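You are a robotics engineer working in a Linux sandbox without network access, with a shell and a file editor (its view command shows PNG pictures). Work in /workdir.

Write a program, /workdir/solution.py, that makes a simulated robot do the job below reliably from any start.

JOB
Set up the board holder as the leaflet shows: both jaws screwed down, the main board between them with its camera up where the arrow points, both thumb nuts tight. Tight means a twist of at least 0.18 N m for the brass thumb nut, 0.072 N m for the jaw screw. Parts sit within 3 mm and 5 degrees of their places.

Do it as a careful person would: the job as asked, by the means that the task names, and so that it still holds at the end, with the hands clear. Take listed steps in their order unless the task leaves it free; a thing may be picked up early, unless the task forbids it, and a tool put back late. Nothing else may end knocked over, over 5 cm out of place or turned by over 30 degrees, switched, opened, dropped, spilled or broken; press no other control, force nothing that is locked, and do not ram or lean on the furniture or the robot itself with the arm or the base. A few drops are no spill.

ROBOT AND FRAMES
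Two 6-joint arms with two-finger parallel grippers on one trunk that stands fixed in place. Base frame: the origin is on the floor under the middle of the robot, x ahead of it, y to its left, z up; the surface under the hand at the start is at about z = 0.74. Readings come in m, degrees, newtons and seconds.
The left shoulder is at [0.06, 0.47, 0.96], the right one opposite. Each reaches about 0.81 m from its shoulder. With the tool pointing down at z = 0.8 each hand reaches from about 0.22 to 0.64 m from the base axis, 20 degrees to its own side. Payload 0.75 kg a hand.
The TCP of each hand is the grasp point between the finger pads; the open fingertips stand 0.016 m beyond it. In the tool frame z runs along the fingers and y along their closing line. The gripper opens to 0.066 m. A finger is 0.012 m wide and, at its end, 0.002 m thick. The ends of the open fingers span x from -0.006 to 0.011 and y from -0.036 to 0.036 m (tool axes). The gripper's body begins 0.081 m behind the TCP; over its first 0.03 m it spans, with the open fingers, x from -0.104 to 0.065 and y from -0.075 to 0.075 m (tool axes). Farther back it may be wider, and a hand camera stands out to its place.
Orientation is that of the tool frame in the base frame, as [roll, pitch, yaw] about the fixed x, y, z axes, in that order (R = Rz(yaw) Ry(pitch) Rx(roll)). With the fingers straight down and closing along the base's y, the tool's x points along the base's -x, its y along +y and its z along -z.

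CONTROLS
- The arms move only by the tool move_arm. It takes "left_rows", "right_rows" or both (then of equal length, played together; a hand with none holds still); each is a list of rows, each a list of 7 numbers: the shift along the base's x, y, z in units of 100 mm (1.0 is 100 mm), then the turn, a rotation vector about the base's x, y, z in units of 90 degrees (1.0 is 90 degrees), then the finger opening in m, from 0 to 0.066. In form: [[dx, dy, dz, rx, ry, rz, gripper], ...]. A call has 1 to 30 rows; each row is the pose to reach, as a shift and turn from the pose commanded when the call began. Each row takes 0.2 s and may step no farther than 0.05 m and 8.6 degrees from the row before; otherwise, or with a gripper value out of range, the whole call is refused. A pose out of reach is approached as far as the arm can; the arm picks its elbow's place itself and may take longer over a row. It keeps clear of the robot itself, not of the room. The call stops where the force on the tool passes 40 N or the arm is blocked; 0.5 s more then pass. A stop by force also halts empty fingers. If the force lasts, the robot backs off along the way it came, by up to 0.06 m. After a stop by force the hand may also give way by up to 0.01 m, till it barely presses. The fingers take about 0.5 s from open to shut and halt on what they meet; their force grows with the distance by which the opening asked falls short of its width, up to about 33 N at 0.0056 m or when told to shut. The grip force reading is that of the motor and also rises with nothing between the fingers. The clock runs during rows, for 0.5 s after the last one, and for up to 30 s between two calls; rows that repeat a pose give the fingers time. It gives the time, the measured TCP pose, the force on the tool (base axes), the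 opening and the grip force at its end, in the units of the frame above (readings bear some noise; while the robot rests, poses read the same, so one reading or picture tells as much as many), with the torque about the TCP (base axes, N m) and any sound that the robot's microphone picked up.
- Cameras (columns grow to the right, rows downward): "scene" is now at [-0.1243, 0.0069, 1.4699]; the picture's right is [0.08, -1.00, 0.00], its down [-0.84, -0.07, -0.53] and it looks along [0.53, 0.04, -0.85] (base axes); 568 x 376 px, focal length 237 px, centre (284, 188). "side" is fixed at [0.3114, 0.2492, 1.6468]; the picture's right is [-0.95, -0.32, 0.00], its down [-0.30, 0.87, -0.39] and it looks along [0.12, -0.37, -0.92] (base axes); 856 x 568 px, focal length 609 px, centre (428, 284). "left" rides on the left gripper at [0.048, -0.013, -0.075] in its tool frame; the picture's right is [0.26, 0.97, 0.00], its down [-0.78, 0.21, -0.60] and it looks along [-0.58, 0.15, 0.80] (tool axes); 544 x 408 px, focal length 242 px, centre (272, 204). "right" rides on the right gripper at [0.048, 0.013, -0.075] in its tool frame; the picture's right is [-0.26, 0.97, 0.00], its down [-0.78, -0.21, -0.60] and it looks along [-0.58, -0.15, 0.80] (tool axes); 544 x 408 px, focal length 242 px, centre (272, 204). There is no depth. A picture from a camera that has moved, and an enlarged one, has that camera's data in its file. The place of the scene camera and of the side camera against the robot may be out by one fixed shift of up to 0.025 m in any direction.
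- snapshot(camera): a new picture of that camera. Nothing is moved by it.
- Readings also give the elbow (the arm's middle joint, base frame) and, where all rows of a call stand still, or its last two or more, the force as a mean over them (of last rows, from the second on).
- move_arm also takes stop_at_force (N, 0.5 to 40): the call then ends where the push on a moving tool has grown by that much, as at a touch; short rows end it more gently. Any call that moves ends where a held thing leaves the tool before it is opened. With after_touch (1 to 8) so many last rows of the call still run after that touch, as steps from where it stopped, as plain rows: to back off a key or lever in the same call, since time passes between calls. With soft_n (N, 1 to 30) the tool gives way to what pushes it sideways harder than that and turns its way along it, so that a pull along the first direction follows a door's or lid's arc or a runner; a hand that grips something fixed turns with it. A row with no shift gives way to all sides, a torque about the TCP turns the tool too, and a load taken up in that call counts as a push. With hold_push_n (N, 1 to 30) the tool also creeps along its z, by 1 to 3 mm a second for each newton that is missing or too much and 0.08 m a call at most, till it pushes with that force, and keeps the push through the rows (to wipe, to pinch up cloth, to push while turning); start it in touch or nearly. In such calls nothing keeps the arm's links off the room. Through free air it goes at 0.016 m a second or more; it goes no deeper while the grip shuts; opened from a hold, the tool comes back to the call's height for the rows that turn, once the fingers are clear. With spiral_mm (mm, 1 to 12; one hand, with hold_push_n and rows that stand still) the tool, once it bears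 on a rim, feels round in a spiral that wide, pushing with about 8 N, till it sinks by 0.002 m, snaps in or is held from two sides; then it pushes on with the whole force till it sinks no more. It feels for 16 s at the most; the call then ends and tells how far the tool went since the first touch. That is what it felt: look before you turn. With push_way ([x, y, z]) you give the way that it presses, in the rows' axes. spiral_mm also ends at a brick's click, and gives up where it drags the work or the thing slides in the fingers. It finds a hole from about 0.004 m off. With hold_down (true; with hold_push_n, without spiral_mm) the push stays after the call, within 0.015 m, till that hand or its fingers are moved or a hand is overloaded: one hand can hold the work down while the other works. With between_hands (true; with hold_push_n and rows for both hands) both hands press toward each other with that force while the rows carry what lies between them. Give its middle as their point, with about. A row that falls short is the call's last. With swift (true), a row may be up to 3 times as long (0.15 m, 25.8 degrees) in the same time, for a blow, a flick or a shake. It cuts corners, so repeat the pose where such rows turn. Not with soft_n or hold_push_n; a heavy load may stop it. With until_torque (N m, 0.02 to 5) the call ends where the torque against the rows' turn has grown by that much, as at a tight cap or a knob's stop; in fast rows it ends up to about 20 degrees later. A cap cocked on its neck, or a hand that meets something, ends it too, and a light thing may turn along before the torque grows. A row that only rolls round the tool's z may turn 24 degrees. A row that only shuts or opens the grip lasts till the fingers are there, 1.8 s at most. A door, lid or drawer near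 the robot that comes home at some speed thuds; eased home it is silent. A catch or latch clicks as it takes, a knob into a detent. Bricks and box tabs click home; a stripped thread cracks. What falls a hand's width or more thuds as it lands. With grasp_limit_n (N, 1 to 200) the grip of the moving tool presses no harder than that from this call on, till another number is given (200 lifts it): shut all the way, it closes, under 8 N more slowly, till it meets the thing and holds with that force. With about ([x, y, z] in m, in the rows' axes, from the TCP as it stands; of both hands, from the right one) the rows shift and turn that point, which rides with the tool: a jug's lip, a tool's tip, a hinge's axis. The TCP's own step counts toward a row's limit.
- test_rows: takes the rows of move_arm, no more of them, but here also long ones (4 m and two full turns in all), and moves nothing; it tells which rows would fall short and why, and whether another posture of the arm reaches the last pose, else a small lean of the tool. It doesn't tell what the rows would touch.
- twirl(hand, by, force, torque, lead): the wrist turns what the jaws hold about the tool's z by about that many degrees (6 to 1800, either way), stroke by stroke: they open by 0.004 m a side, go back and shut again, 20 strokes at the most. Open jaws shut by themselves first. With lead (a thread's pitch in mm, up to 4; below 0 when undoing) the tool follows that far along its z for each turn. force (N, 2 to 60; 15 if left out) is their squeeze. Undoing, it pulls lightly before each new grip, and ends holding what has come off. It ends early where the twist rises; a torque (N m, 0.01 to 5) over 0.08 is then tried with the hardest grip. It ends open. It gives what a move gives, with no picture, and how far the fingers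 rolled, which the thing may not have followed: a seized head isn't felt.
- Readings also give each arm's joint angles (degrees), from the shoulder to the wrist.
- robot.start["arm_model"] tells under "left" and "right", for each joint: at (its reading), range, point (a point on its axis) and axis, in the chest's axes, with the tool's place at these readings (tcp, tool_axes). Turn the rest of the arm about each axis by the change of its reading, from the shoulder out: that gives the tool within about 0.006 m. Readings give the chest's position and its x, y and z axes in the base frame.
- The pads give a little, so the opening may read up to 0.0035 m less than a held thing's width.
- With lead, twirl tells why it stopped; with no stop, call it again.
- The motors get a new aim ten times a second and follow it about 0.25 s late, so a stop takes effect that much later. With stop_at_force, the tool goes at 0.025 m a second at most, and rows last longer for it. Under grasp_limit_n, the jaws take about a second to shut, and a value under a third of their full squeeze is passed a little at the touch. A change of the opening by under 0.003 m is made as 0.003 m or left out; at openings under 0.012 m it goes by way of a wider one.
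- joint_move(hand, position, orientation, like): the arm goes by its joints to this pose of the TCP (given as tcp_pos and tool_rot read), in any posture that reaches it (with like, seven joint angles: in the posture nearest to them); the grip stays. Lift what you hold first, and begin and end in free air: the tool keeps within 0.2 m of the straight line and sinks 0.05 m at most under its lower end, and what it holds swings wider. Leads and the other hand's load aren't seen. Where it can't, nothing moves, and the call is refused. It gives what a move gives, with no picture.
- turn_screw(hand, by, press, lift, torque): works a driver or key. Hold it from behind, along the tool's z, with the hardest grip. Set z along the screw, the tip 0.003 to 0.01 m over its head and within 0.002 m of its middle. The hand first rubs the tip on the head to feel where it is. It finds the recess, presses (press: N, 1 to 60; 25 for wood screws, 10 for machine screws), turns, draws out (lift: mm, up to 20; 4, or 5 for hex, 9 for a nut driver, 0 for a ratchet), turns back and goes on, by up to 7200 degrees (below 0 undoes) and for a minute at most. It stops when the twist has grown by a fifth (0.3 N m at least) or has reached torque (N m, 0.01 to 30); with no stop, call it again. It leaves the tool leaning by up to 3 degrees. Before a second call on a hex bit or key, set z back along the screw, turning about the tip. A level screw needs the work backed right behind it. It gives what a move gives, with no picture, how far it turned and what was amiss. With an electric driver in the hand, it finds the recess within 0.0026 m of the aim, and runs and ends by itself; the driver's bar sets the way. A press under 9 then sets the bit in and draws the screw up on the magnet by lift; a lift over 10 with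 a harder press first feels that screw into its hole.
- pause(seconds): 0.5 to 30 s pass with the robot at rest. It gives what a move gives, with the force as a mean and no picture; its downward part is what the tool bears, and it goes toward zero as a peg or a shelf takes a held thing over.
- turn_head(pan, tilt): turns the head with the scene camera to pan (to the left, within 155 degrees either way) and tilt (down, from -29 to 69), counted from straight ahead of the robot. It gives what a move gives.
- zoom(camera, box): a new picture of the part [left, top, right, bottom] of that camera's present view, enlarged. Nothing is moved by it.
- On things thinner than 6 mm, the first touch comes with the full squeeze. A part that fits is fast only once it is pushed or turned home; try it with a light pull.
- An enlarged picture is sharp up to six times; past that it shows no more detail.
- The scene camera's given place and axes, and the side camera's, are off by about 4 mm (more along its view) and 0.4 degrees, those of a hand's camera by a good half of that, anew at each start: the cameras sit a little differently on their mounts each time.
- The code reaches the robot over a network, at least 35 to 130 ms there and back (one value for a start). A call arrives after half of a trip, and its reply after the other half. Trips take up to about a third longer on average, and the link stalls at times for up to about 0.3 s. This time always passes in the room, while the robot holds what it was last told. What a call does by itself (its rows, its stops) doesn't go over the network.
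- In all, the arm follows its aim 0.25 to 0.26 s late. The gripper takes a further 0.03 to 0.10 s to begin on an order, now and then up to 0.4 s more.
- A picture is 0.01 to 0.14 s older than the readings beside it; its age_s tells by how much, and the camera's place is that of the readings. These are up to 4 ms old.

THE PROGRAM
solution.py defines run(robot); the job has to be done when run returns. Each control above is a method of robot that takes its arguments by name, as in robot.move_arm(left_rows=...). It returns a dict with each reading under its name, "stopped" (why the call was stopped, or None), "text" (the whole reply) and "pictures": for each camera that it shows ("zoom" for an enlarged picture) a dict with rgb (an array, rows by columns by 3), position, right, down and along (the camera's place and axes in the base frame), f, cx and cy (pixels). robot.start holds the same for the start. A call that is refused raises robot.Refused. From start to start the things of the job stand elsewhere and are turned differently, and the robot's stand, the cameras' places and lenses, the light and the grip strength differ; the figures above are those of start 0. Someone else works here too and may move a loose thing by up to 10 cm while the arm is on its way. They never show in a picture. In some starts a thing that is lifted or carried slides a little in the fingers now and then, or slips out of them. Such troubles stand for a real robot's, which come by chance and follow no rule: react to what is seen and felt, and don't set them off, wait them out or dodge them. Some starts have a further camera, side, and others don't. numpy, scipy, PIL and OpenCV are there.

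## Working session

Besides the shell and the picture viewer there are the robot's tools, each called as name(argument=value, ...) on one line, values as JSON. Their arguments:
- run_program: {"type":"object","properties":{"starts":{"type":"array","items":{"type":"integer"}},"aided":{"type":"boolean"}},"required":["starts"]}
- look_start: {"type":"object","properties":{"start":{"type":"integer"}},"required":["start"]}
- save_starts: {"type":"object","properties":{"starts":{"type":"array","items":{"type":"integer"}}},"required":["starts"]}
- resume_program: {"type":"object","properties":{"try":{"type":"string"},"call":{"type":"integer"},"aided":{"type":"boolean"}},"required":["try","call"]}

Start 0 reads:
clock: 0.0
left_tcp_pos: [0.2698, 0.1032, 1.0663]
left_tool_rot: [179.3, -0.5, 179.8]
left_ft_force: [-0.6, 0.0, 0.3]
left_wrist_torque: [0.0, -0.02, 0.05]
left_gripper_width: 0.0659
left_grasp_force: 0.0
left_joint angles: [60.2, 13.2, 0.0, 71.5, 0.1, 96.2, 60.0]
left_elbow: [0.1231, 0.36, 1.238]
right_tcp_pos: [0.3307, -0.1223, 1.0119]
right_tool_rot: [-179.3, -0.5, -179.8]
right_ft_force: [0.3, 0.5, -0.8]
right_wrist_torque: [-0.03, 0.02, 0.0]
right_gripper_width: 0.0659
right_grasp_force: 0.2
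right_joint angles: [52.1, 16.9, 0.0, 76.6, 0.0, 87.4, 51.8]
right_elbow: [0.1491, -0.356, 1.2301]
chest position: [-0.0001, 0.0, 0.9599]
chest axes: [[1.0, 0.0, 0.0], [0.0, 1.0, 0.0], [0.0, 0.0, 1.0]]
head pan, tilt: [4.8, 57.8]
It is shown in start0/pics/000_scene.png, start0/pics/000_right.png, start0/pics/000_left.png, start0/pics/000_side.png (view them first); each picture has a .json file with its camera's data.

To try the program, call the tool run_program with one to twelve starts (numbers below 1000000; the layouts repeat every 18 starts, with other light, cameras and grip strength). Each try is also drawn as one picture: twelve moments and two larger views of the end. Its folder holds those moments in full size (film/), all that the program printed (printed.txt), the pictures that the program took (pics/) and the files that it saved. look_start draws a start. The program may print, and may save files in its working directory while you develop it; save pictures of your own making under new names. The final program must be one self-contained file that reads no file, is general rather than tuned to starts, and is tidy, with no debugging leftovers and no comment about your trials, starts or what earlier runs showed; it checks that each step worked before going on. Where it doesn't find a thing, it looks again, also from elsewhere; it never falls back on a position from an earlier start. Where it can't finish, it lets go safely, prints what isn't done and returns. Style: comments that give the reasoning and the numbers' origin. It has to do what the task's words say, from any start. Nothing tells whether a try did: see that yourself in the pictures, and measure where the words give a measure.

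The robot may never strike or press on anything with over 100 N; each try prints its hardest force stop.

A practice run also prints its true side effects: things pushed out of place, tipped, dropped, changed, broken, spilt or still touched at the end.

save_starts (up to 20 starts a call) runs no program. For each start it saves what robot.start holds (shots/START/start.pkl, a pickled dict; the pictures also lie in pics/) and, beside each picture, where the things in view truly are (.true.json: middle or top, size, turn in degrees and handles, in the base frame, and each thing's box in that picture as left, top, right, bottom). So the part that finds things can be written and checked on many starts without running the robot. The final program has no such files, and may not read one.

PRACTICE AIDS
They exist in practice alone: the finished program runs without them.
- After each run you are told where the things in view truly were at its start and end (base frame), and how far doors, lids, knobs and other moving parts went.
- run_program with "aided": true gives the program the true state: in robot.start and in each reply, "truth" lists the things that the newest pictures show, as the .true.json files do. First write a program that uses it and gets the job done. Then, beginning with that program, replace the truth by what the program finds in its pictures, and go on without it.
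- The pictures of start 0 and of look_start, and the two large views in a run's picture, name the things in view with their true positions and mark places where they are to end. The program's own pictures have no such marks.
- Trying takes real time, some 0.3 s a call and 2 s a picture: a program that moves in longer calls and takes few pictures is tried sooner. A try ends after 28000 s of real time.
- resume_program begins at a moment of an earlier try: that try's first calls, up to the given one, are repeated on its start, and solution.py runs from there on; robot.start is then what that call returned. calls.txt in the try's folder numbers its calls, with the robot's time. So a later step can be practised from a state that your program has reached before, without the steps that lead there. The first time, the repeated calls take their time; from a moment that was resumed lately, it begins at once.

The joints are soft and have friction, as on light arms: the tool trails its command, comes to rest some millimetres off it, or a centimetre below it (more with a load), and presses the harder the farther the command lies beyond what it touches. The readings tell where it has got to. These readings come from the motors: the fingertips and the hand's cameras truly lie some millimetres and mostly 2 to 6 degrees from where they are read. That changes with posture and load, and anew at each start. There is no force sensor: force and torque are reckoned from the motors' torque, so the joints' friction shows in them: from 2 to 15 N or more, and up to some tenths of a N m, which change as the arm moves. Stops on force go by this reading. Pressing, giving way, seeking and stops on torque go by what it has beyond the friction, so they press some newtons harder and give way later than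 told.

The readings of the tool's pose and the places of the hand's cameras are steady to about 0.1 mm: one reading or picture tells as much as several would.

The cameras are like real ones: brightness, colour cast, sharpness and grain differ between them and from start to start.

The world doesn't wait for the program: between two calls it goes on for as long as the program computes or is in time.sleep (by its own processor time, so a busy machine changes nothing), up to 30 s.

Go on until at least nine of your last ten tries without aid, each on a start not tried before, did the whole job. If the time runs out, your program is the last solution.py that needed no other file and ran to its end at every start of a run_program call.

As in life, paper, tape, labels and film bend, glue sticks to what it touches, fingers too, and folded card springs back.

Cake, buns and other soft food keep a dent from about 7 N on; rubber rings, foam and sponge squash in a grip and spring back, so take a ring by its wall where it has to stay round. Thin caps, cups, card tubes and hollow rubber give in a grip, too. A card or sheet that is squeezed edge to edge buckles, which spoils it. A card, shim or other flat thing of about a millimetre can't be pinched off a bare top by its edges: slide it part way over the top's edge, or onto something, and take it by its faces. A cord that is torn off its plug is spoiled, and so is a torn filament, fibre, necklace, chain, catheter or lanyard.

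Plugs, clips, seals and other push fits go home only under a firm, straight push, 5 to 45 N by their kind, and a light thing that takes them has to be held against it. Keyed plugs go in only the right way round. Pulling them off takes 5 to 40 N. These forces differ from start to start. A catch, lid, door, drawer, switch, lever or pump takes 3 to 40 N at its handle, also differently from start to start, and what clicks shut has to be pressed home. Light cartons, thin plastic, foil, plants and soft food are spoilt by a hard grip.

```bash
cd /workdir; ls -laR . | head -50; nproc; free -g; python3 -V
```

```text
.:
total 16
drwxr-xr-x  4 agent agent 4096 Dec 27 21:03 .
drwxr-xr-x 22 root  root  4096 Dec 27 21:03 ..
drwxr-xr-x  2 agent agent 4096 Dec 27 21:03 pics
drwxr-xr-x  3 agent agent 4096 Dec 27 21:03 start0

./pics:
total 8
drwxr-xr-x 2 agent agent 4096 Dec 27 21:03 .
drwxr-xr-x 4 agent agent 4096 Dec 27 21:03 ..

./start0:
total 12
drwxr-xr-x 3 agent agent 4096 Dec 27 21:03 .
drwxr-xr-x 4 agent agent 4096 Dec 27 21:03 ..
drwxr-xr-x 2 agent agent 4096 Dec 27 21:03 pics

./start0/pics:
total 1500
drwxr-xr-x 2 agent agent   4096 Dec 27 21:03 .
drwxr-xr-x 3 agent agent   4096 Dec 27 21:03 ..
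-rw-r--r-- 1 agent agent    198 Jan  1  1970 000_left.json
-rw-r--r-- 1 agent agent 262882 Jan  1  1970 000_left.png
-rw-r--r-- 1 agent agent    201 Jan  1  1970 000_right.json
-rw-r--r-- 1 agent agent 336554 Jan  1  1970 000_right.png
-rw-r--r-- 1 agent agent    199 Jan  1  1970 000_scene.json
-rw-r--r-- 1 agent agent 309327 Jan  1  1970 000_scene.png
-rw-r--r-- 1 agent agent    198 Jan  1  1970 000_side.json
-rw-r--r-- 1 agent agent 592953 Jan  1  1970 000_side.png
2
               total        used        free      shared  buff/cache   available
Mem:               3           0           3           0           0           3
Swap:              0           0           0
Python 3.13.15
```

View /workdir/start0/pics/000_scene.png

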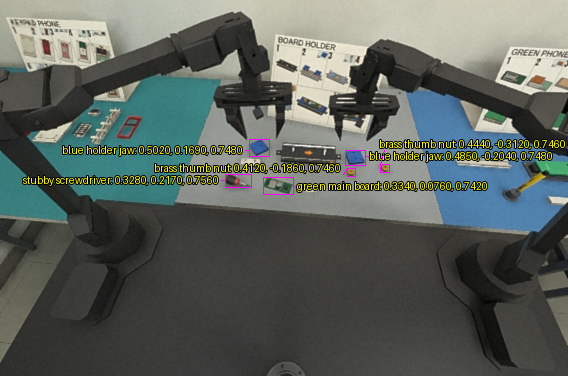

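View /workdir/start0/pics/000_side.png

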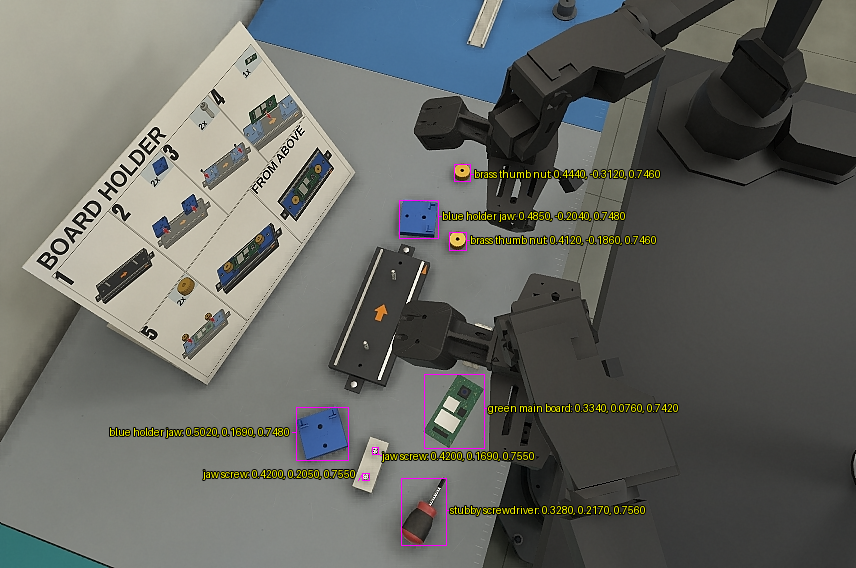

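View /workdir/start0/pics/000_left.png

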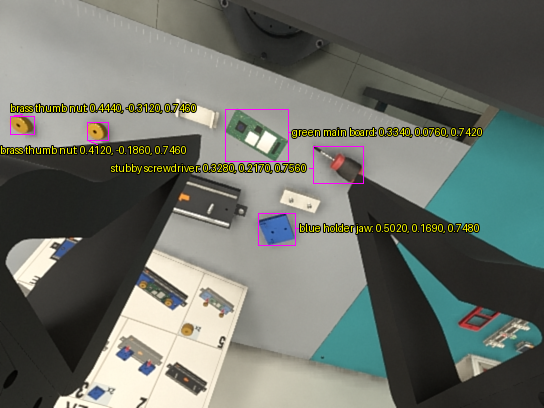

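View /workdir/start0/pics/000_right.png

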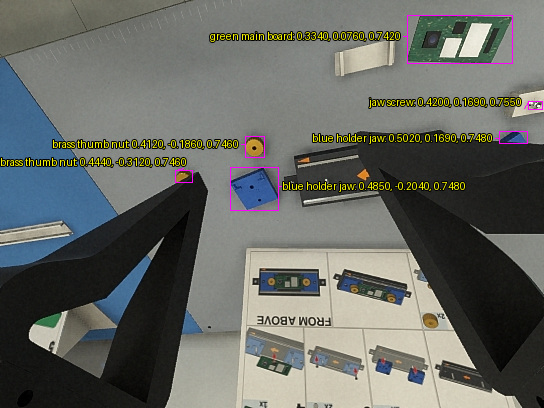

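save_starts(starts=[0,1,2,3,4,5,6,7,8,9,10,11,12,13,14,15,16,17])

```text
shots/0: start.pkl, pics/000_scene.true.json, pics/000_right.true.json, pics/000_left.true.json, pics/000_side.true.json
shots/1: start.pkl, pics/000_scene.true.json, pics/000_right.true.json, pics/000_left.true.json, pics/000_side.true.json
shots/2: start.pkl, pics/000_scene.true.json, pics/000_right.true.json, pics/000_left.true.json, pics/000_side.true.json
shots/3: start.pkl, pics/000_scene.true.json, pics/000_right.true.json, pics/000_left.true.json, pics/000_side.true.json
shots/4: start.pkl, pics/000_scene.true.json, pics/000_right.true.json, pics/000_left.true.json, pics/000_side.true.json
shots/5: start.pkl, pics/000_scene.true.json, pics/000_right.true.json, pics/000_left.true.json, pics/000_side.true.json
shots/6: start.pkl, pics/000_scene.true.json, pics/000_right.true.json, pics/000_left.true.json, pics/000_side.true.json
shots/7: start.pkl, pics/000_scene.true.json, pics/000_right.true.json, pics/000_left.true.json, pics/000_side.true.json
shots/8: start.pkl, pics/000_scene.true.json, pics/000_right.true.json, pics/000_left.true.json, pics/000_side.true.json
shots/9: start.pkl, pics/000_scene.true.json, pics/000_right.true.json, pics/000_left.true.json, pics/000_side.true.json
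shots/10: start.pkl, pics/000_scene.true.json, pics/000_right.true.json, pics/000_left.true.json, pics/000_side.true.json
shots/11: start.pkl, pics/000_scene.true.json, pics/000_right.true.json, pics/000_left.true.json, pics/000_side.true.json
shots/12: start.pkl, pics/000_scene.true.json, pics/000_right.true.json, pics/000_left.true.json, pics/000_side.true.json
shots/13: start.pkl, pics/000_scene.true.json, pics/000_right.true.json, pics/000_left.true.json, pics/000_side.true.json
shots/14: start.pkl, pics/000_scene.true.json, pics/000_right.true.json, pics/000_left.true.json, pics/000_side.true.json
shots/15: start.pkl, pics/000_scene.true.json, pics/000_right.true.json, pics/000_left.true.json, pics/000_side.true.json
shots/16: start.pkl, pics/000_scene.true.json, pics/000_right.true.json, pics/000_left.true.json, pics/000_side.true.json
shots/17: start.pkl, pics/000_scene.true.json, pics/000_right.true.json, pics/000_left.true.json, pics/000_side.true.json
```

```bash
cd /workdir; cat start0/pics/*.json; ls -R shots | head -40; pip list 2>/dev/null
```

```text
{"position": [0.2231, 0.0897, 1.1421], "right": [-0.2531, 0.9674, 0.0129], "down": [0.7806, 0.1962, 0.5934], "along": [0.5715, 0.1602, -0.8048], "f": 241.8, "cx": 272.0, "cy": 204.0, "age_s": 0.015}{"position": [0.2838, -0.1089, 1.0859], "right": [0.2524, 0.9675, -0.0151], "down": [0.7814, -0.1945, 0.5929], "along": [0.5706, -0.1615, -0.8051], "f": 241.8, "cx": 272.0, "cy": 204.0, "age_s": 0.044}{"position": [-0.1243, 0.0069, 1.4699], "right": [0.0831, -0.9965, 0.0], "down": [-0.8437, -0.0703, -0.5322], "along": [0.5303, 0.0442, -0.8466], "f": 236.7, "cx": 284.0, "cy": 188.0, "age_s": 0.028}{"position": [0.3114, 0.2492, 1.6468], "right": [-0.9467, -0.3222, 0.0], "down": [-0.297, 0.8727, -0.3875], "along": [0.1248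, -0.3668, -0.9219], "f": 609.1, "cx": 428.0, "cy": 284.0, "age_s": 0.032}shots:
0
1
10
11
12
13
14
15
16
17
2
3
4
5
6
7
8
9

shots/0:
pics
start.pkl

shots/0/pics:
000_left.json
000_left.png
000_left.true.json
000_right.json
000_right.png
000_right.true.json
000_scene.json
000_scene.png
000_scene.true.json
000_side.json
000_side.png
000_side.true.json

shots/1:
pics
```

```bash
cd /workdir; cat shots/0/pics/000_side.true.json; echo; python3 -c "
import pickle,numpy as np
d=pickle.load(open('shots/0/start.pkl','rb'))
def show(x,ind=0):
    for k,v in x.items():
        if isinstance(v,dict): print(' '*ind+str(k)); show(v,ind+2)
        elif isinstance(v,np.ndarray) and v.size>20: print(' '*ind+str(k),v.shape,v.dtype)
        else: print(' '*ind+str(k),v)
show(d)
import cv2,scipy,PIL;print(cv2.__version__,scipy.__version__,np.__version__,PIL.__version__)
"; python3 -m pip list 2>/dev/null; python3 -c "import matplotlib"
```

```text
{"time_s": 0.0, "things": [{"name": "blue holder jaw", "centre": [0.502, 0.169, 0.748], "size": [0.058, 0.06, 0.016], "yaw": 127.0, "tilt": 0, "foot_top_z": [0.74, 0.756], "box": [296, 407, 348, 460]}, {"name": "blue holder jaw", "centre": [0.485, -0.204, 0.748], "size": [0.058, 0.06, 0.016], "yaw": 13.0, "tilt": 0, "foot_top_z": [0.74, 0.756], "box": [399, 200, 438, 238]}, {"name": "green main board", "centre": [0.334, 0.076, 0.742], "size": [0.1, 0.044, 0.004], "yaw": -103.0, "tilt": 0, "foot_top_z": [0.74, 0.744], "box": [424, 374, 484, 448]}, {"name": "jaw screw", "centre": [0.42, 0.205, 0.755], "size": [0.009, 0.009, 0.022], "yaw": -90.0, "tilt": 0, "foot_top_z": [0.744, 0.766], "box": [362, 473, 369, 480]}, {"name": "jaw screw", "centre": [0.42, 0.169, 0.755], "size": [0.009, 0.009, 0.022], "yaw": -90.0, "tilt": 0, "foot_top_z": [0.744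, 0.766], "box": [372, 447, 378, 454]}, {"name": "brass thumb nut", "centre": [0.412, -0.186, 0.746], "size": [0.028, 0.028, 0.013], "yaw": -58.0, "tilt": 0, "foot_top_z": [0.74, 0.753], "box": [449, 232, 466, 250]}, {"name": "brass thumb nut", "centre": [0.444, -0.312, 0.746], "size": [0.028, 0.028, 0.013], "yaw": 1.0, "tilt": 0, "foot_top_z": [0.74, 0.753], "box": [454, 164, 470, 181]}, {"name": "stubby screwdriver", "centre": [0.328, 0.217, 0.756], "size": [0.095, 0.036, 0.033], "yaw": -102.0, "tilt": 0, "foot_top_z": [0.74, 0.773], "handles": [[0.333, 0.243, 0.756]], "box": [401, 478, 446, 545]}]}
stopped None
text clock: 0.0
left_tcp_pos: [0.2698, 0.1032, 1.0663]
left_tool_rot: [179.3, -0.5, 179.8]
left_ft_force: [-0.6, 0.0, 0.3]
left_wrist_torque: [0.0, -0.02, 0.05]
left_gripper_width: 0.0659
left_grasp_force: 0.0
left_joint angles: [60.2, 13.2, 0.0, 71.5, 0.1, 96.2, 60.0]
left_elbow: [0.1231, 0.36, 1.238]
right_tcp_pos: [0.3307, -0.1223, 1.0119]
right_tool_rot: [-179.3, -0.5, -179.8]
right_ft_force: [0.3, 0.5, -0.8]
right_wrist_torque: [-0.03, 0.02, 0.0]
right_gripper_width: 0.0659
right_grasp_force: 0.2
right_joint angles: [52.1, 16.9, 0.0, 76.6, 0.0, 87.4, 51.8]
right_elbow: [0.1491, -0.356, 1.2301]
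chest position: [-0.0001, 0.0, 0.9599]
chest axes: [[1.0, 0.0, 0.0], [0.0, 1.0, 0.0], [0.0, 0.0, 1.0]]
head pan, tilt: [4.8, 57.8]
clock 0.0
left_tcp_pos [0.2698, 0.1032, 1.0663]
left_tool_rot [179.3, -0.5, 179.8]
left_ft_force [-0.6, 0.0, 0.3]
left_wrist_torque [0.0, -0.02, 0.05]
left_gripper_width 0.0659
left_grasp_force 0.0
left_joint angles [60.2, 13.2, 0.0, 71.5, 0.1, 96.2, 60.0]
left_elbow [0.1231, 0.36, 1.238]
right_tcp_pos [0.3307, -0.1223, 1.0119]
right_tool_rot [-179.3, -0.5, -179.8]
right_ft_force [0.3, 0.5, -0.8]
right_wrist_torque [-0.03, 0.02, 0.0]
right_gripper_width 0.0659
right_grasp_force 0.2
right_joint angles [52.1, 16.9, 0.0, 76.6, 0.0, 87.4, 51.8]
right_elbow [0.1491, -0.356, 1.2301]
chest position [-0.0001, 0.0, 0.9599]
chest axes [[1.0, 0.0, 0.0], [0.0, 1.0, 0.0], [0.0, 0.0, 1.0]]
head pan, tilt [4.8, 57.8]
pictures
  scene
    position [-0.1243  0.0069  1.4699]
    right [ 0.0831 -0.9965  0.    ]
    down [-0.8437 -0.0703 -0.5322]
    along [ 0.5303  0.0442 -0.8466]
    f 236.7
    cx 284.0
    cy 188.0
    age_s 0.028
    rgb (376, 568, 3) uint8
  right
    position [ 0.2838 -0.1089  1.0859]
    right [ 0.2524  0.9675 -0.0151]
    down [ 0.7814 -0.1945  0.5929]
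    along [ 0.5706 -0.1615 -0.8051]
    f 241.8
    cx 272.0
    cy 204.0
    age_s 0.044
    rgb (408, 544, 3) uint8
  left
    position [0.2231 0.0897 1.1421]
    right [-0.2531  0.9674  0.0129]
    down [0.7806 0.1962 0.5934]
    along [ 0.5715  0.1602 -0.8048]
    f 241.8
    cx 272.0
    cy 204.0
    age_s 0.015
    rgb (408, 544, 3) uint8
  side
    position [0.3114 0.2492 1.6468]
    right [-0.9467 -0.3222  0.    ]
    down [-0.297   0.8727 -0.3875]
    along [ 0.1248 -0.3668 -0.9219]
    f 609.1
    cx 428.0
    cy 284.0
    age_s 0.032
    rgb (568, 856, 3) uint8
arm_model
  left
    at [60.19, 13.24, 0.0, 71.46, 0.08, 96.19, 59.99]
    range [[-175.0, 175.0], [-104.0, 70.0], [0.0, 0.0], [2.0, 178.0], [-175.0, 175.0], [-105.0, 126.0], [-175.0, 175.0]]
    point [[0.06, 0.47, -0.048], [0.06, 0.47, 0.0], [0.06, 0.47, 0.0], [0.123, 0.3601, 0.2784], [0.222, 0.1873, 0.2969], [0.2715, 0.1009, 0.3061], [0.2705, 0.1022, 0.2014]]
    axis [[0.0, 0.0, -1.0], [0.8677, 0.4971, 0.0], [0.0, 0.0, 0.0], [0.8677, 0.4971, 0.0], [-0.495, 0.864, -0.0924], [0.8677, 0.497, -0.0014], [0.0089, -0.0128, 0.9999]]
    slides [False, False, False, False, False, False, False]
    tcp [0.2698, 0.1034, 0.1064]
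    tool_axes [[-1.0, 0.0027, 0.0082], [0.0028, 0.9999, 0.0128], [-0.0081, 0.0128, -0.9999]]
  right
    at [52.1, 16.92, 0.0, 76.57, 0.0, 87.41, 51.85]
    range [[-175.0, 175.0], [-104.0, 70.0], [0.0, 0.0], [2.0, 178.0], [-175.0, 175.0], [-105.0, 126.0], [-175.0, 175.0]]
    point [[0.06, -0.47, -0.0481], [0.06, -0.47, 0.0], [0.06, -0.47, 0.0], [0.1486, -0.3562, 0.2697], [0.2713, -0.1986, 0.2575], [0.3326, -0.1199, 0.2514], [0.3316, -0.1212, 0.1467]]
    axis [[0.0, 0.0, 1.0], [-0.789, 0.6143, 0.0], [0.0, 0.0, 0.0], [-0.789, 0.6143, 0.0], [0.6132, 0.7876, -0.0609], [-0.789, 0.6144, 0.0001], [-0.0097, -0.0123, -0.9999]]
    slides [False, False, False, False, False, False, False]
    tcp [0.3307, -0.1223, 0.0517]
    tool_axes [[-1.0, -0.0035, 0.0089], [-0.0036, 0.9999, -0.0123], [-0.0089, -0.0123, -0.9999]]
4.12.0 1.16.1 2.3.5 12.3.0Traceback (most recent call last):
  File "<string>", line 1, in <module>
    import matplotlib
ModuleNotFoundError: No module named 'matplotlib'
```

```bash
cd /workdir; cat > /tmp/ls.py <<'E'
import pickle,json,glob,numpy as np
for s in range(18):
    d=pickle.load(open(f'shots/{s}/start.pkl','rb'))
    print('==',s,list(d['pictures']),d['left_tcp_pos'],d['right_tcp_pos'],d['head pan, tilt'],d['chest position'],d['pictures']['scene']['position'],d['pictures']['scene']['f'],d['pictures']['left']['f'],d['pictures']['right']['f'], d['arm_model']['left']['point'][1])
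    seen={}
    for f in glob.glob(f'shots/{s}/pics/*.true.json'):
        for t in json.load(open(f))['things']:
            seen[(t['name'],tuple(t['centre']))]=t
    for k in sorted(seen): t=seen[k]; print('   ',t['name'],t['centre'],t['size'],t['yaw'],t['tilt'],t['foot_top_z'])
E
python3 /tmp/ls.py
```

```text
== 0 ['scene', 'right', 'left', 'side'] [0.2698, 0.1032, 1.0663] [0.3307, -0.1223, 1.0119] [4.8, 57.8] [-0.0001, 0.0, 0.9599] [-0.1243  0.0069  1.4699] 236.7 241.8 241.8 [0.06, 0.47, 0.0]
    blue holder jaw [0.485, -0.204, 0.748] [0.058, 0.06, 0.016] 13.0 0 [0.74, 0.756]
    blue holder jaw [0.502, 0.169, 0.748] [0.058, 0.06, 0.016] 127.0 0 [0.74, 0.756]
    brass thumb nut [0.412, -0.186, 0.746] [0.028, 0.028, 0.013] -58.0 0 [0.74, 0.753]
    brass thumb nut [0.444, -0.312, 0.746] [0.028, 0.028, 0.013] 1.0 0 [0.74, 0.753]
    green main board [0.334, 0.076, 0.742] [0.1, 0.044, 0.004] -103.0 0 [0.74, 0.744]
    jaw screw [0.42, 0.169, 0.755] [0.009, 0.009, 0.022] -90.0 0 [0.744, 0.766]
    jaw screw [0.42, 0.205, 0.755] [0.009, 0.009, 0.022] -90.0 0 [0.744, 0.766]
    stubby screwdriver [0.328, 0.217, 0.756] [0.095, 0.036, 0.033] -102.0 0 [0.74, 0.773]
== 1 ['scene', 'right', 'left', 'side'] [0.3469, 0.059, 0.9628] [0.3782, -0.249, 1.0307] [-9.8, 54.7] [-0.0, -0.0002, 0.96] [-0.1207 -0.0149  1.4745] 262.3 241.8 241.8 [0.06, 0.47, 0.0]
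    blue holder jaw [0.384, 0.107, 0.748] [0.058, 0.06, 0.016] 154.0 0 [0.74, 0.756]
    blue holder jaw [0.445, -0.313, 0.748] [0.058, 0.06, 0.016] 163.0 0 [0.74, 0.756]
    brass thumb nut [0.291, -0.212, 0.746] [0.028, 0.028, 0.013] -53.0 0 [0.74, 0.753]
    brass thumb nut [0.311, -0.34, 0.746] [0.028, 0.028, 0.013] -107.0 0 [0.74, 0.753]
    green main board [0.235, -0.072, 0.753] [0.1, 0.044, 0.004] -100.0 0 [0.751, 0.756]
    jaw screw [0.32, 0.119, 0.755] [0.009, 0.009, 0.022] -90.0 0 [0.744, 0.766]
    jaw screw [0.32, 0.155, 0.755] [0.009, 0.009, 0.022] -90.0 0 [0.744, 0.766]
    leaflet [0.604, -0.029, 0.873] [0.42, 0.193, 0.265] -99.0 0 [0.74, 1.005]
    stubby screwdriver [0.243, 0.171, 0.756] [0.095, 0.036, 0.033] -58.0 0 [0.74, 0.773]
== 2 ['scene', 'right', 'left', 'side'] [0.3447, 0.073, 1.034] [0.3055, -0.1773, 1.0792] [-16.7, 50.2] [-0.0001, -0.0, 0.9602] [-0.1173 -0.0269  1.4817] 258.3 241.8 241.8 [0.06, 0.47, 0.0]
    blue holder jaw [0.426, -0.259, 0.748] [0.058, 0.06, 0.016] -33.0 0 [0.74, 0.756]
    blue holder jaw [0.437, 0.116, 0.748] [0.058, 0.06, 0.016] -167.0 0 [0.74, 0.756]
    brass thumb nut [0.272, -0.362, 0.746] [0.028, 0.028, 0.013] -66.0 0 [0.74, 0.753]
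    brass thumb nut [0.303, -0.218, 0.746] [0.028, 0.028, 0.013] -80.0 0 [0.74, 0.753]
    green main board [0.287, 0.013, 0.742] [0.1, 0.044, 0.004] -123.0 0 [0.74, 0.744]
    jaw screw [0.32, 0.119, 0.755] [0.009, 0.009, 0.022] -90.0 0 [0.744, 0.766]
    jaw screw [0.32, 0.155, 0.755] [0.009, 0.009, 0.022] -90.0 0 [0.744, 0.766]
    stubby screwdriver [0.217, 0.159, 0.756] [0.095, 0.036, 0.033] -83.0 0 [0.74, 0.773]
== 3 ['scene', 'right', 'left', 'side'] [0.3906, 0.2187, 1.0179] [0.2846, -0.0467, 1.0512] [-14.0, 59.9] [0.0001, 0.0001, 0.96] [-0.1295 -0.0194  1.4669] 225.9 241.8 241.8 [0.06, 0.47, 0.0]
    blue holder jaw [0.567, -0.173, 0.748] [0.058, 0.06, 0.016] 8.0 0 [0.74, 0.756]
    blue holder jaw [0.68, 0.22, 0.748] [0.058, 0.06, 0.016] -173.0 0 [0.74, 0.756]
    brass thumb nut [0.331, -0.143, 0.746] [0.028, 0.028, 0.013] -77.0 0 [0.74, 0.753]
    brass thumb nut [0.384, -0.058, 0.746] [0.028, 0.028, 0.013] 87.0 0 [0.74, 0.753]
    green main board [0.34, 0.035, 0.742] [0.1, 0.044, 0.004] -87.0 0 [0.74, 0.744]
    jaw screw [0.47, 0.219, 0.755] [0.009, 0.009, 0.022] -90.0 0 [0.744, 0.766]
    jaw screw [0.47, 0.255, 0.755] [0.009, 0.009, 0.022] -90.0 0 [0.744, 0.766]
    stubby screwdriver [0.359, 0.159, 0.756] [0.095, 0.036, 0.033] -71.0 0 [0.74, 0.773]
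== 4 ['scene', 'right', 'left', 'side'] [0.3461, 0.0649, 0.9629] [0.4571, -0.3187, 1.0051] [0.4, 52.1] [0.0001, -0.0001, 0.9599] [-1.1580e-01  7.0000e-04  1.4786e+00] 285.3 241.8 241.8 [0.06, 0.47, 0.0]
    blue holder jaw [0.537, 0.068, 0.748] [0.058, 0.06, 0.016] 151.0 0 [0.74, 0.756]
    blue holder jaw [0.572, -0.363, 0.748] [0.058, 0.06, 0.016] -98.0 0 [0.74, 0.756]
    brass thumb nut [0.412, -0.372, 0.746] [0.028, 0.028, 0.013] -104.0 0 [0.74, 0.753]
    brass thumb nut [0.43, -0.317, 0.746] [0.028, 0.028, 0.013] -144.0 0 [0.74, 0.753]
    green main board [0.357, -0.095, 0.75] [0.1, 0.044, 0.004] -119.0 20 [0.74, 0.759]
    jaw screw [0.47, 0.069, 0.755] [0.009, 0.009, 0.022] -90.0 0 [0.744, 0.766]
    jaw screw [0.47, 0.105, 0.755] [0.009, 0.009, 0.022] -90.0 0 [0.744, 0.766]
    stubby screwdriver [0.339, 0.063, 0.756] [0.095, 0.036, 0.033] -82.0 0 [0.74, 0.773]
== 5 ['scene', 'right', 'left', 'side'] [0.3653, 0.2025, 0.986] [0.3359, -0.7037, 1.0067] [9.8, 40.3] [0.0001, 0.0001, 0.96] [-0.1037  0.0179  1.4988] 234.6 241.8 241.8 [0.06, 0.47, 0.0]
    blue holder jaw [0.542, 0.242, 0.748] [0.058, 0.06, 0.016] -167.0 0 [0.74, 0.756]
    blue holder jaw [0.634, -0.196, 0.748] [0.058, 0.06, 0.016] -24.0 0 [0.74, 0.756]
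    brass thumb nut [0.531, -0.243, 0.746] [0.028, 0.028, 0.013] -114.0 0 [0.74, 0.753]
    brass thumb nut [0.56, -0.134, 0.746] [0.028, 0.028, 0.013] -90.0 0 [0.74, 0.753]
    green back cover [0.535, -0.873, 0.766] [0.126, 0.059, 0.006] -90.0 0 [0.763, 0.769]
    green main board [0.445, -0.117, 0.742] [0.1, 0.044, 0.004] -64.0 0 [0.74, 0.744]
    jaw screw [0.47, 0.219, 0.755] [0.009, 0.009, 0.022] -90.0 0 [0.744, 0.766]
    jaw screw [0.47, 0.255, 0.755] [0.009, 0.009, 0.022] -90.0 0 [0.744, 0.766]
    leaflet [0.746, 0.15, 0.873] [0.42, 0.193, 0.265] -83.0 0 [0.74, 1.005]
    stubby screwdriver [0.368, 0.276, 0.756] [0.095, 0.036, 0.033] -113.0 0 [0.74, 0.773]
    yellow screwdriver [0.417, -0.685, 0.81] [0.134, 0.016, 0.016] 137.0 92 [0.742, 0.877]
== 6 ['scene', 'right', 'left', 'side'] [0.4174, 0.3488, 1.031] [0.3449, -0.0689, 0.9631] [-0.1, 51.8] [-0.0, 0.0, 0.9601] [-1.1550e-01 -1.0000e-04  1.4792e+00] 228.2 241.8 241.8 [0.06, 0.47, 0.0]
    blue holder jaw [0.443, 0.269, 0.748] [0.058, 0.06, 0.016] -177.0 0 [0.74, 0.756]
    blue holder jaw [0.459, -0.175, 0.748] [0.058, 0.06, 0.016] -16.0 0 [0.74, 0.756]
    brass thumb nut [0.273, -0.166, 0.746] [0.028, 0.028, 0.013] -116.0 0 [0.74, 0.753]
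    brass thumb nut [0.274, -0.116, 0.746] [0.028, 0.028, 0.013] -11.0 0 [0.74, 0.753]
    green main board [0.316, 0.036, 0.748] [0.1, 0.044, 0.004] -94.0 15 [0.74, 0.756]
    jaw screw [0.37, 0.219, 0.755] [0.009, 0.009, 0.022] -90.0 0 [0.744, 0.766]
    jaw screw [0.37, 0.255, 0.755] [0.009, 0.009, 0.022] -90.0 0 [0.744, 0.766]
    leaflet [0.706, 0.036, 0.873] [0.42, 0.193, 0.265] -102.0 0 [0.74, 1.005]
    stubby screwdriver [0.305, 0.262, 0.756] [0.095, 0.036, 0.033] -90.0 0 [0.74, 0.773]
== 7 ['scene', 'right', 'left', 'side'] [0.3384, 0.1007, 1.0303] [0.3159, -0.1574, 1.0773] [-2.6, 46.6] [-0.0001, 0.0001, 0.9602] [-0.1091 -0.0044  1.4877] 225.8 241.8 241.8 [0.06, 0.47, 0.0]
    blue holder jaw [0.531, -0.299, 0.748] [0.058, 0.06, 0.016] 13.0 0 [0.74, 0.756]
    blue holder jaw [0.66, 0.125, 0.748] [0.058, 0.06, 0.016] -74.0 0 [0.74, 0.756]
    brass thumb nut [0.404, -0.184, 0.746] [0.028, 0.028, 0.013] 166.0 0 [0.74, 0.753]
    brass thumb nut [0.555, -0.376, 0.746] [0.028, 0.028, 0.013] -113.0 0 [0.74, 0.753]
    green main board [0.373, -0.074, 0.753] [0.1, 0.044, 0.004] -78.0 0 [0.751, 0.755]
    jaw screw [0.47, 0.119, 0.755] [0.009, 0.009, 0.022] -90.0 0 [0.744, 0.766]
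    jaw screw [0.47, 0.155, 0.755] [0.009, 0.009, 0.022] -90.0 0 [0.744, 0.766]
    stubby screwdriver [0.438, 0.225, 0.756] [0.095, 0.036, 0.033] -121.0 0 [0.74, 0.773]
== 8 ['scene', 'right', 'left', 'side'] [0.3887, 0.1503, 0.9635] [0.3635, -0.2052, 1.0347] [-3.5, 48.5] [-0.0001, 0.0, 0.96] [-0.1115 -0.0058  1.4846] 215.4 241.8 241.8 [0.06, 0.47, 0.0]
    blue holder jaw [0.426, 0.185, 0.748] [0.058, 0.06, 0.016] -176.0 0 [0.74, 0.756]
    blue holder jaw [0.476, -0.284, 0.748] [0.058, 0.06, 0.016] -30.0 0 [0.74, 0.756]
    brass thumb nut [0.328, -0.216, 0.746] [0.028, 0.028, 0.013] -89.0 0 [0.74, 0.753]
    brass thumb nut [0.42, -0.377, 0.746] [0.028, 0.028, 0.013] -143.0 0 [0.74, 0.753]
    green main board [0.317, -0.036, 0.742] [0.1, 0.044, 0.004] -59.0 0 [0.74, 0.744]
    jaw screw [0.37, 0.119, 0.755] [0.009, 0.009, 0.022] -90.0 0 [0.744, 0.766]
    jaw screw [0.37, 0.155, 0.755] [0.009, 0.009, 0.022] -90.0 0 [0.744, 0.766]
    leaflet [0.721, -0.05, 0.873] [0.42, 0.193, 0.265] -76.0 0 [0.74, 1.005]
    stubby screwdriver [0.308, 0.086, 0.756] [0.095, 0.036, 0.033] -65.0 0 [0.74, 0.773]
== 9 ['scene', 'right', 'left', 'side'] [0.3213, 0.1466, 1.065] [0.3146, -0.1606, 1.0457] [0.8, 59.8] [-0.0001, -0.0001, 0.9598] [-1.2690e-01  1.0000e-03  1.4671e+00] 213.2 241.8 241.8 [0.06, 0.47, 0.0]
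    blue holder jaw [0.39, -0.258, 0.748] [0.058, 0.06, 0.016] -4.0 0 [0.74, 0.756]
    blue holder jaw [0.476, 0.139, 0.748] [0.058, 0.06, 0.016] -98.0 0 [0.74, 0.756]
    brass thumb nut [0.235, -0.176, 0.746] [0.028, 0.028, 0.013] -57.0 0 [0.74, 0.753]
    brass thumb nut [0.239, -0.251, 0.746] [0.028, 0.028, 0.013] -27.0 0 [0.74, 0.753]
    green main board [0.266, 0.039, 0.742] [0.1, 0.044, 0.004] -93.0 0 [0.74, 0.744]
    jaw screw [0.32, 0.119, 0.755] [0.009, 0.009, 0.022] -90.0 0 [0.744, 0.766]
    jaw screw [0.32, 0.155, 0.755] [0.009, 0.009, 0.022] -90.0 0 [0.744, 0.766]
    leaflet [0.614, -0.174, 0.873] [0.42, 0.193, 0.265] -93.0 0 [0.74, 1.005]
    stubby screwdriver [0.227, 0.18, 0.756] [0.095, 0.036, 0.033] -79.0 0 [0.74, 0.773]
== 10 ['scene', 'right', 'left', 'side'] [0.3204, 0.1483, 1.0465] [0.2655, -0.1138, 1.0839] [-5.5, 62.9] [0.0003, -0.0001, 0.9601] [-0.1322 -0.0072  1.4629] 293.7 241.8 241.8 [0.06, 0.47, 0.0]
    blue holder jaw [0.293, -0.136, 0.748] [0.058, 0.06, 0.016] 95.0 0 [0.74, 0.756]
    blue holder jaw [0.469, 0.178, 0.748] [0.058, 0.06, 0.016] -173.0 0 [0.74, 0.756]
    brass thumb nut [0.365, -0.284, 0.746] [0.028, 0.028, 0.013] -54.0 0 [0.74, 0.753]
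    brass thumb nut [0.437, -0.201, 0.746] [0.028, 0.028, 0.013] 12.0 0 [0.74, 0.753]
    green main board [0.268, -0.024, 0.753] [0.1, 0.044, 0.004] -103.0 0 [0.751, 0.756]
    jaw screw [0.37, 0.169, 0.755] [0.009, 0.009, 0.022] -90.0 0 [0.744, 0.766]
    jaw screw [0.37, 0.205, 0.755] [0.009, 0.009, 0.022] -90.0 0 [0.744, 0.766]
    leaflet [0.649, -0.019, 0.873] [0.42, 0.193, 0.265] -82.0 0 [0.74, 1.005]
    stubby screwdriver [0.3, 0.132, 0.756] [0.095, 0.036, 0.033] -91.0 0 [0.74, 0.773]
== 11 ['scene', 'right', 'left', 'side'] [0.3355, 0.1101, 1.0092] [0.3166, -0.7252, 1.0059] [9.0, 52.8] [0.0002, 0.0001, 0.9599] [-0.118   0.0142  1.4775] 218.2 241.8 241.8 [0.06, 0.47, 0.0]
    blue holder jaw [0.588, 0.125, 0.748] [0.058, 0.06, 0.016] -94.0 0 [0.74, 0.756]
    blue holder jaw [0.637, -0.33, 0.748] [0.058, 0.06, 0.016] -6.0 0 [0.74, 0.756]
    brass thumb nut [0.467, -0.237, 0.746] [0.028, 0.028, 0.013] -107.0 0 [0.74, 0.753]
    brass thumb nut [0.531, -0.25, 0.746] [0.028, 0.028, 0.013] -55.0 0 [0.74, 0.753]
    green back cover [0.585, -0.972, 0.766] [0.126, 0.059, 0.006] -90.0 0 [0.763, 0.769]
    green main board [0.41, -0.015, 0.748] [0.1, 0.044, 0.004] -108.0 17 [0.74, 0.757]
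    jaw screw [0.504, 0.086, 0.743] [0.009, 0.009, 0.022] -147.0 82 [0.737, 0.75]
    jaw screw [0.52, 0.119, 0.755] [0.009, 0.009, 0.022] -90.0 0 [0.744, 0.766]
    stubby screwdriver [0.438, 0.161, 0.756] [0.095, 0.036, 0.033] -67.0 0 [0.74, 0.773]
    yellow screwdriver [0.468, -0.785, 0.81] [0.134, 0.016, 0.016] 137.0 92 [0.742, 0.877]
== 12 ['scene', 'right', 'left', 'side'] [0.3445, 0.0748, 1.0365] [0.4191, -0.2882, 1.0294] [-25.6, 42.1] [-0.0001, -0.0001, 0.9601] [-0.1141 -0.0445  1.4957] 254.2 241.8 241.8 [0.06, 0.47, 0.0]
    blue holder jaw [0.588, -0.264, 0.748] [0.058, 0.06, 0.016] 55.0 0 [0.74, 0.756]
    blue holder jaw [0.602, 0.032, 0.748] [0.058, 0.06, 0.016] 60.0 0 [0.74, 0.756]
    brass thumb nut [0.312, -0.225, 0.746] [0.028, 0.028, 0.013] -120.0 0 [0.74, 0.753]
    brass thumb nut [0.465, -0.354, 0.746] [0.028, 0.028, 0.013] -108.0 0 [0.74, 0.753]
    green main board [0.353, -0.037, 0.75] [0.1, 0.044, 0.004] -89.0 20 [0.74, 0.76]
    jaw screw [0.42, 0.119, 0.755] [0.009, 0.009, 0.022] -90.0 0 [0.744, 0.766]
    jaw screw [0.42, 0.155, 0.755] [0.009, 0.009, 0.022] -90.0 0 [0.744, 0.766]
    leaflet [0.781, -0.127, 0.873] [0.42, 0.193, 0.265] -96.0 0 [0.74, 1.005]
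    stubby screwdriver [0.318, 0.113, 0.756] [0.095, 0.036, 0.033] -69.0 0 [0.74, 0.773]
== 13 ['scene', 'right', 'left', 'side'] [0.3179, 0.1535, 1.0166] [0.3691, -0.1937, 1.0279] [5.4, 60.7] [-0.0001, 0.0, 0.9601] [-0.1287  0.0074  1.4659] 261.2 241.8 241.8 [0.06, 0.47, 0.0]
    blue holder jaw [0.563, -0.212, 0.748] [0.058, 0.06, 0.016] 18.0 0 [0.74, 0.756]
    blue holder jaw [0.575, 0.187, 0.748] [0.058, 0.06, 0.016] 153.0 0 [0.74, 0.756]
    brass thumb nut [0.345, -0.139, 0.746] [0.028, 0.028, 0.013] 148.0 0 [0.74, 0.753]
    brass thumb nut [0.559, -0.286, 0.746] [0.028, 0.028, 0.013] -97.0 0 [0.74, 0.753]
    green main board [0.439, -0.132, 0.742] [0.1, 0.044, 0.004] -72.0 0 [0.74, 0.744]
    jaw screw [0.47, 0.169, 0.755] [0.009, 0.009, 0.022] -90.0 0 [0.744, 0.766]
    jaw screw [0.47, 0.205, 0.755] [0.009, 0.009, 0.022] -90.0 0 [0.744, 0.766]
    leaflet [0.754, -0.121, 0.873] [0.42, 0.193, 0.265] -80.0 0 [0.74, 1.005]
    stubby screwdriver [0.415, 0.107, 0.756] [0.095, 0.036, 0.033] -68.0 0 [0.74, 0.773]
== 14 ['scene', 'right', 'left', 'side'] [0.3416, 0.0885, 1.0256] [0.3631, -0.2834, 1.0119] [2.9, 48.0] [-0.0002, 0.0, 0.96] [-0.1107  0.0049  1.4855] 280.2 241.8 241.8 [0.06, 0.47, 0.0]
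    blue holder jaw [0.543, 0.156, 0.748] [0.058, 0.06, 0.016] 21.0 0 [0.74, 0.756]
    blue holder jaw [0.545, -0.291, 0.748] [0.058, 0.06, 0.016] -19.0 0 [0.74, 0.756]
    brass thumb nut [0.467, -0.216, 0.746] [0.028, 0.028, 0.013] -99.0 0 [0.74, 0.753]
    brass thumb nut [0.562, -0.374, 0.746] [0.028, 0.028, 0.013] -98.0 0 [0.74, 0.753]
    green main board [0.385, -0.151, 0.748] [0.1, 0.044, 0.004] -89.0 7 [0.74, 0.756]
    jaw screw [0.453, 0.043, 0.743] [0.009, 0.009, 0.022] 9.0 82 [0.737, 0.75]
    jaw screw [0.47, 0.155, 0.755] [0.009, 0.009, 0.022] -90.0 0 [0.744, 0.766]
    leaflet [0.721, -0.089, 0.873] [0.42, 0.193, 0.265] -90.0 0 [0.74, 1.005]
    stubby screwdriver [0.374, 0.051, 0.756] [0.095, 0.036, 0.033] -69.0 0 [0.74, 0.773]
== 15 ['scene', 'right', 'left', 'side'] [0.2781, 0.0775, 1.0661] [0.342, -0.2398, 1.0507] [10.2, 47.4] [0.0001, -0.0001, 0.96] [-0.1115  0.0172  1.4863] 211.7 241.8 241.8 [0.06, 0.47, 0.0]
    blue holder jaw [0.59, -0.319, 0.748] [0.058, 0.06, 0.016] -2.0 0 [0.74, 0.756]
    blue holder jaw [0.625, 0.121, 0.748] [0.058, 0.06, 0.016] -156.0 0 [0.74, 0.756]
    brass thumb nut [0.393, -0.279, 0.746] [0.028, 0.028, 0.013] -65.0 0 [0.74, 0.753]
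    brass thumb nut [0.46, -0.258, 0.746] [0.028, 0.028, 0.013] -113.0 0 [0.74, 0.753]
    green main board [0.453, -0.169, 0.742] [0.1, 0.044, 0.004] -121.0 0 [0.74, 0.744]
    jaw screw [0.52, 0.119, 0.755] [0.009, 0.009, 0.022] -90.0 0 [0.744, 0.766]
    jaw screw [0.52, 0.155, 0.755] [0.009, 0.009, 0.022] -90.0 0 [0.744, 0.766]
    stubby screwdriver [0.437, 0.108, 0.756] [0.095, 0.036, 0.033] -98.0 0 [0.74, 0.773]
== 16 ['scene', 'right', 'left', 'side'] [0.3988, 0.221, 1.0232] [0.2732, -0.0928, 1.0762] [-4.2, 41.8] [0.0, 0.0, 0.96] [-0.1039 -0.0074  1.4962] 243.2 241.8 241.8 [0.06, 0.47, 0.0]
    blue holder jaw [0.584, 0.278, 0.748] [0.058, 0.06, 0.016] -176.0 0 [0.74, 0.756]
    blue holder jaw [0.599, -0.121, 0.748] [0.058, 0.06, 0.016] 16.0 0 [0.74, 0.756]
    brass thumb nut [0.314, -0.113, 0.746] [0.028, 0.028, 0.013] -106.0 0 [0.74, 0.753]
    brass thumb nut [0.412, -0.202, 0.746] [0.028, 0.028, 0.013] -55.0 0 [0.74, 0.753]
    green main board [0.325, -0.026, 0.742] [0.1, 0.044, 0.004] -100.0 0 [0.74, 0.744]
    jaw screw [0.42, 0.269, 0.755] [0.009, 0.009, 0.022] -90.0 0 [0.744, 0.766]
    jaw screw [0.42, 0.305, 0.755] [0.009, 0.009, 0.022] -90.0 0 [0.744, 0.766]
    leaflet [0.777, 0.147, 0.873] [0.42, 0.193, 0.265] -87.0 0 [0.74, 1.005]
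    stubby screwdriver [0.309, 0.194, 0.756] [0.095, 0.036, 0.033] -61.0 0 [0.74, 0.773]
== 17 ['scene', 'right', 'left', 'side'] [0.3591, 0.2123, 1.0298] [0.3988, -0.1173, 0.9633] [-8.1, 55.0] [0.0, -0.0001, 0.9599] [-0.1207 -0.0123  1.4742] 267.4 241.8 241.8 [0.06, 0.47, 0.0]
    blue holder jaw [0.521, -0.182, 0.748] [0.058, 0.06, 0.016] -7.0 0 [0.74, 0.756]
    blue holder jaw [0.615, 0.273, 0.748] [0.058, 0.06, 0.016] -152.0 0 [0.74, 0.756]
    brass thumb nut [0.397, -0.116, 0.746] [0.028, 0.028, 0.013] -72.0 0 [0.74, 0.753]
    brass thumb nut [0.433, -0.221, 0.746] [0.028, 0.028, 0.013] -104.0 0 [0.74, 0.753]
    green main board [0.343, 0.013, 0.748] [0.1, 0.044, 0.004] -101.0 7 [0.74, 0.757]
    jaw screw [0.47, 0.219, 0.755] [0.009, 0.009, 0.022] -90.0 0 [0.744, 0.766]
    jaw screw [0.47, 0.255, 0.755] [0.009, 0.009, 0.022] -90.0 0 [0.744, 0.766]
    leaflet [0.784, -0.047, 0.873] [0.42, 0.193, 0.265] -99.0 0 [0.74, 1.005]
    stubby screwdriver [0.342, 0.172, 0.756] [0.095, 0.036, 0.033] -72.0 0 [0.74, 0.773]
```

```bash
cd /workdir; cat > /tmp/m.py <<'E'
from PIL import Image
import sys
for k in range(3):
    im=Image.new('RGB',(856*2,568*3))
    for i in range(6):
        im.paste(Image.open(f'shots/{k*6+i}/pics/000_side.png'),((i%2)*856,(i//2)*568))
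    im.save(f'/tmp/side{k}.png')
E
python3 /tmp/m.py
```

```text
(no output)
```

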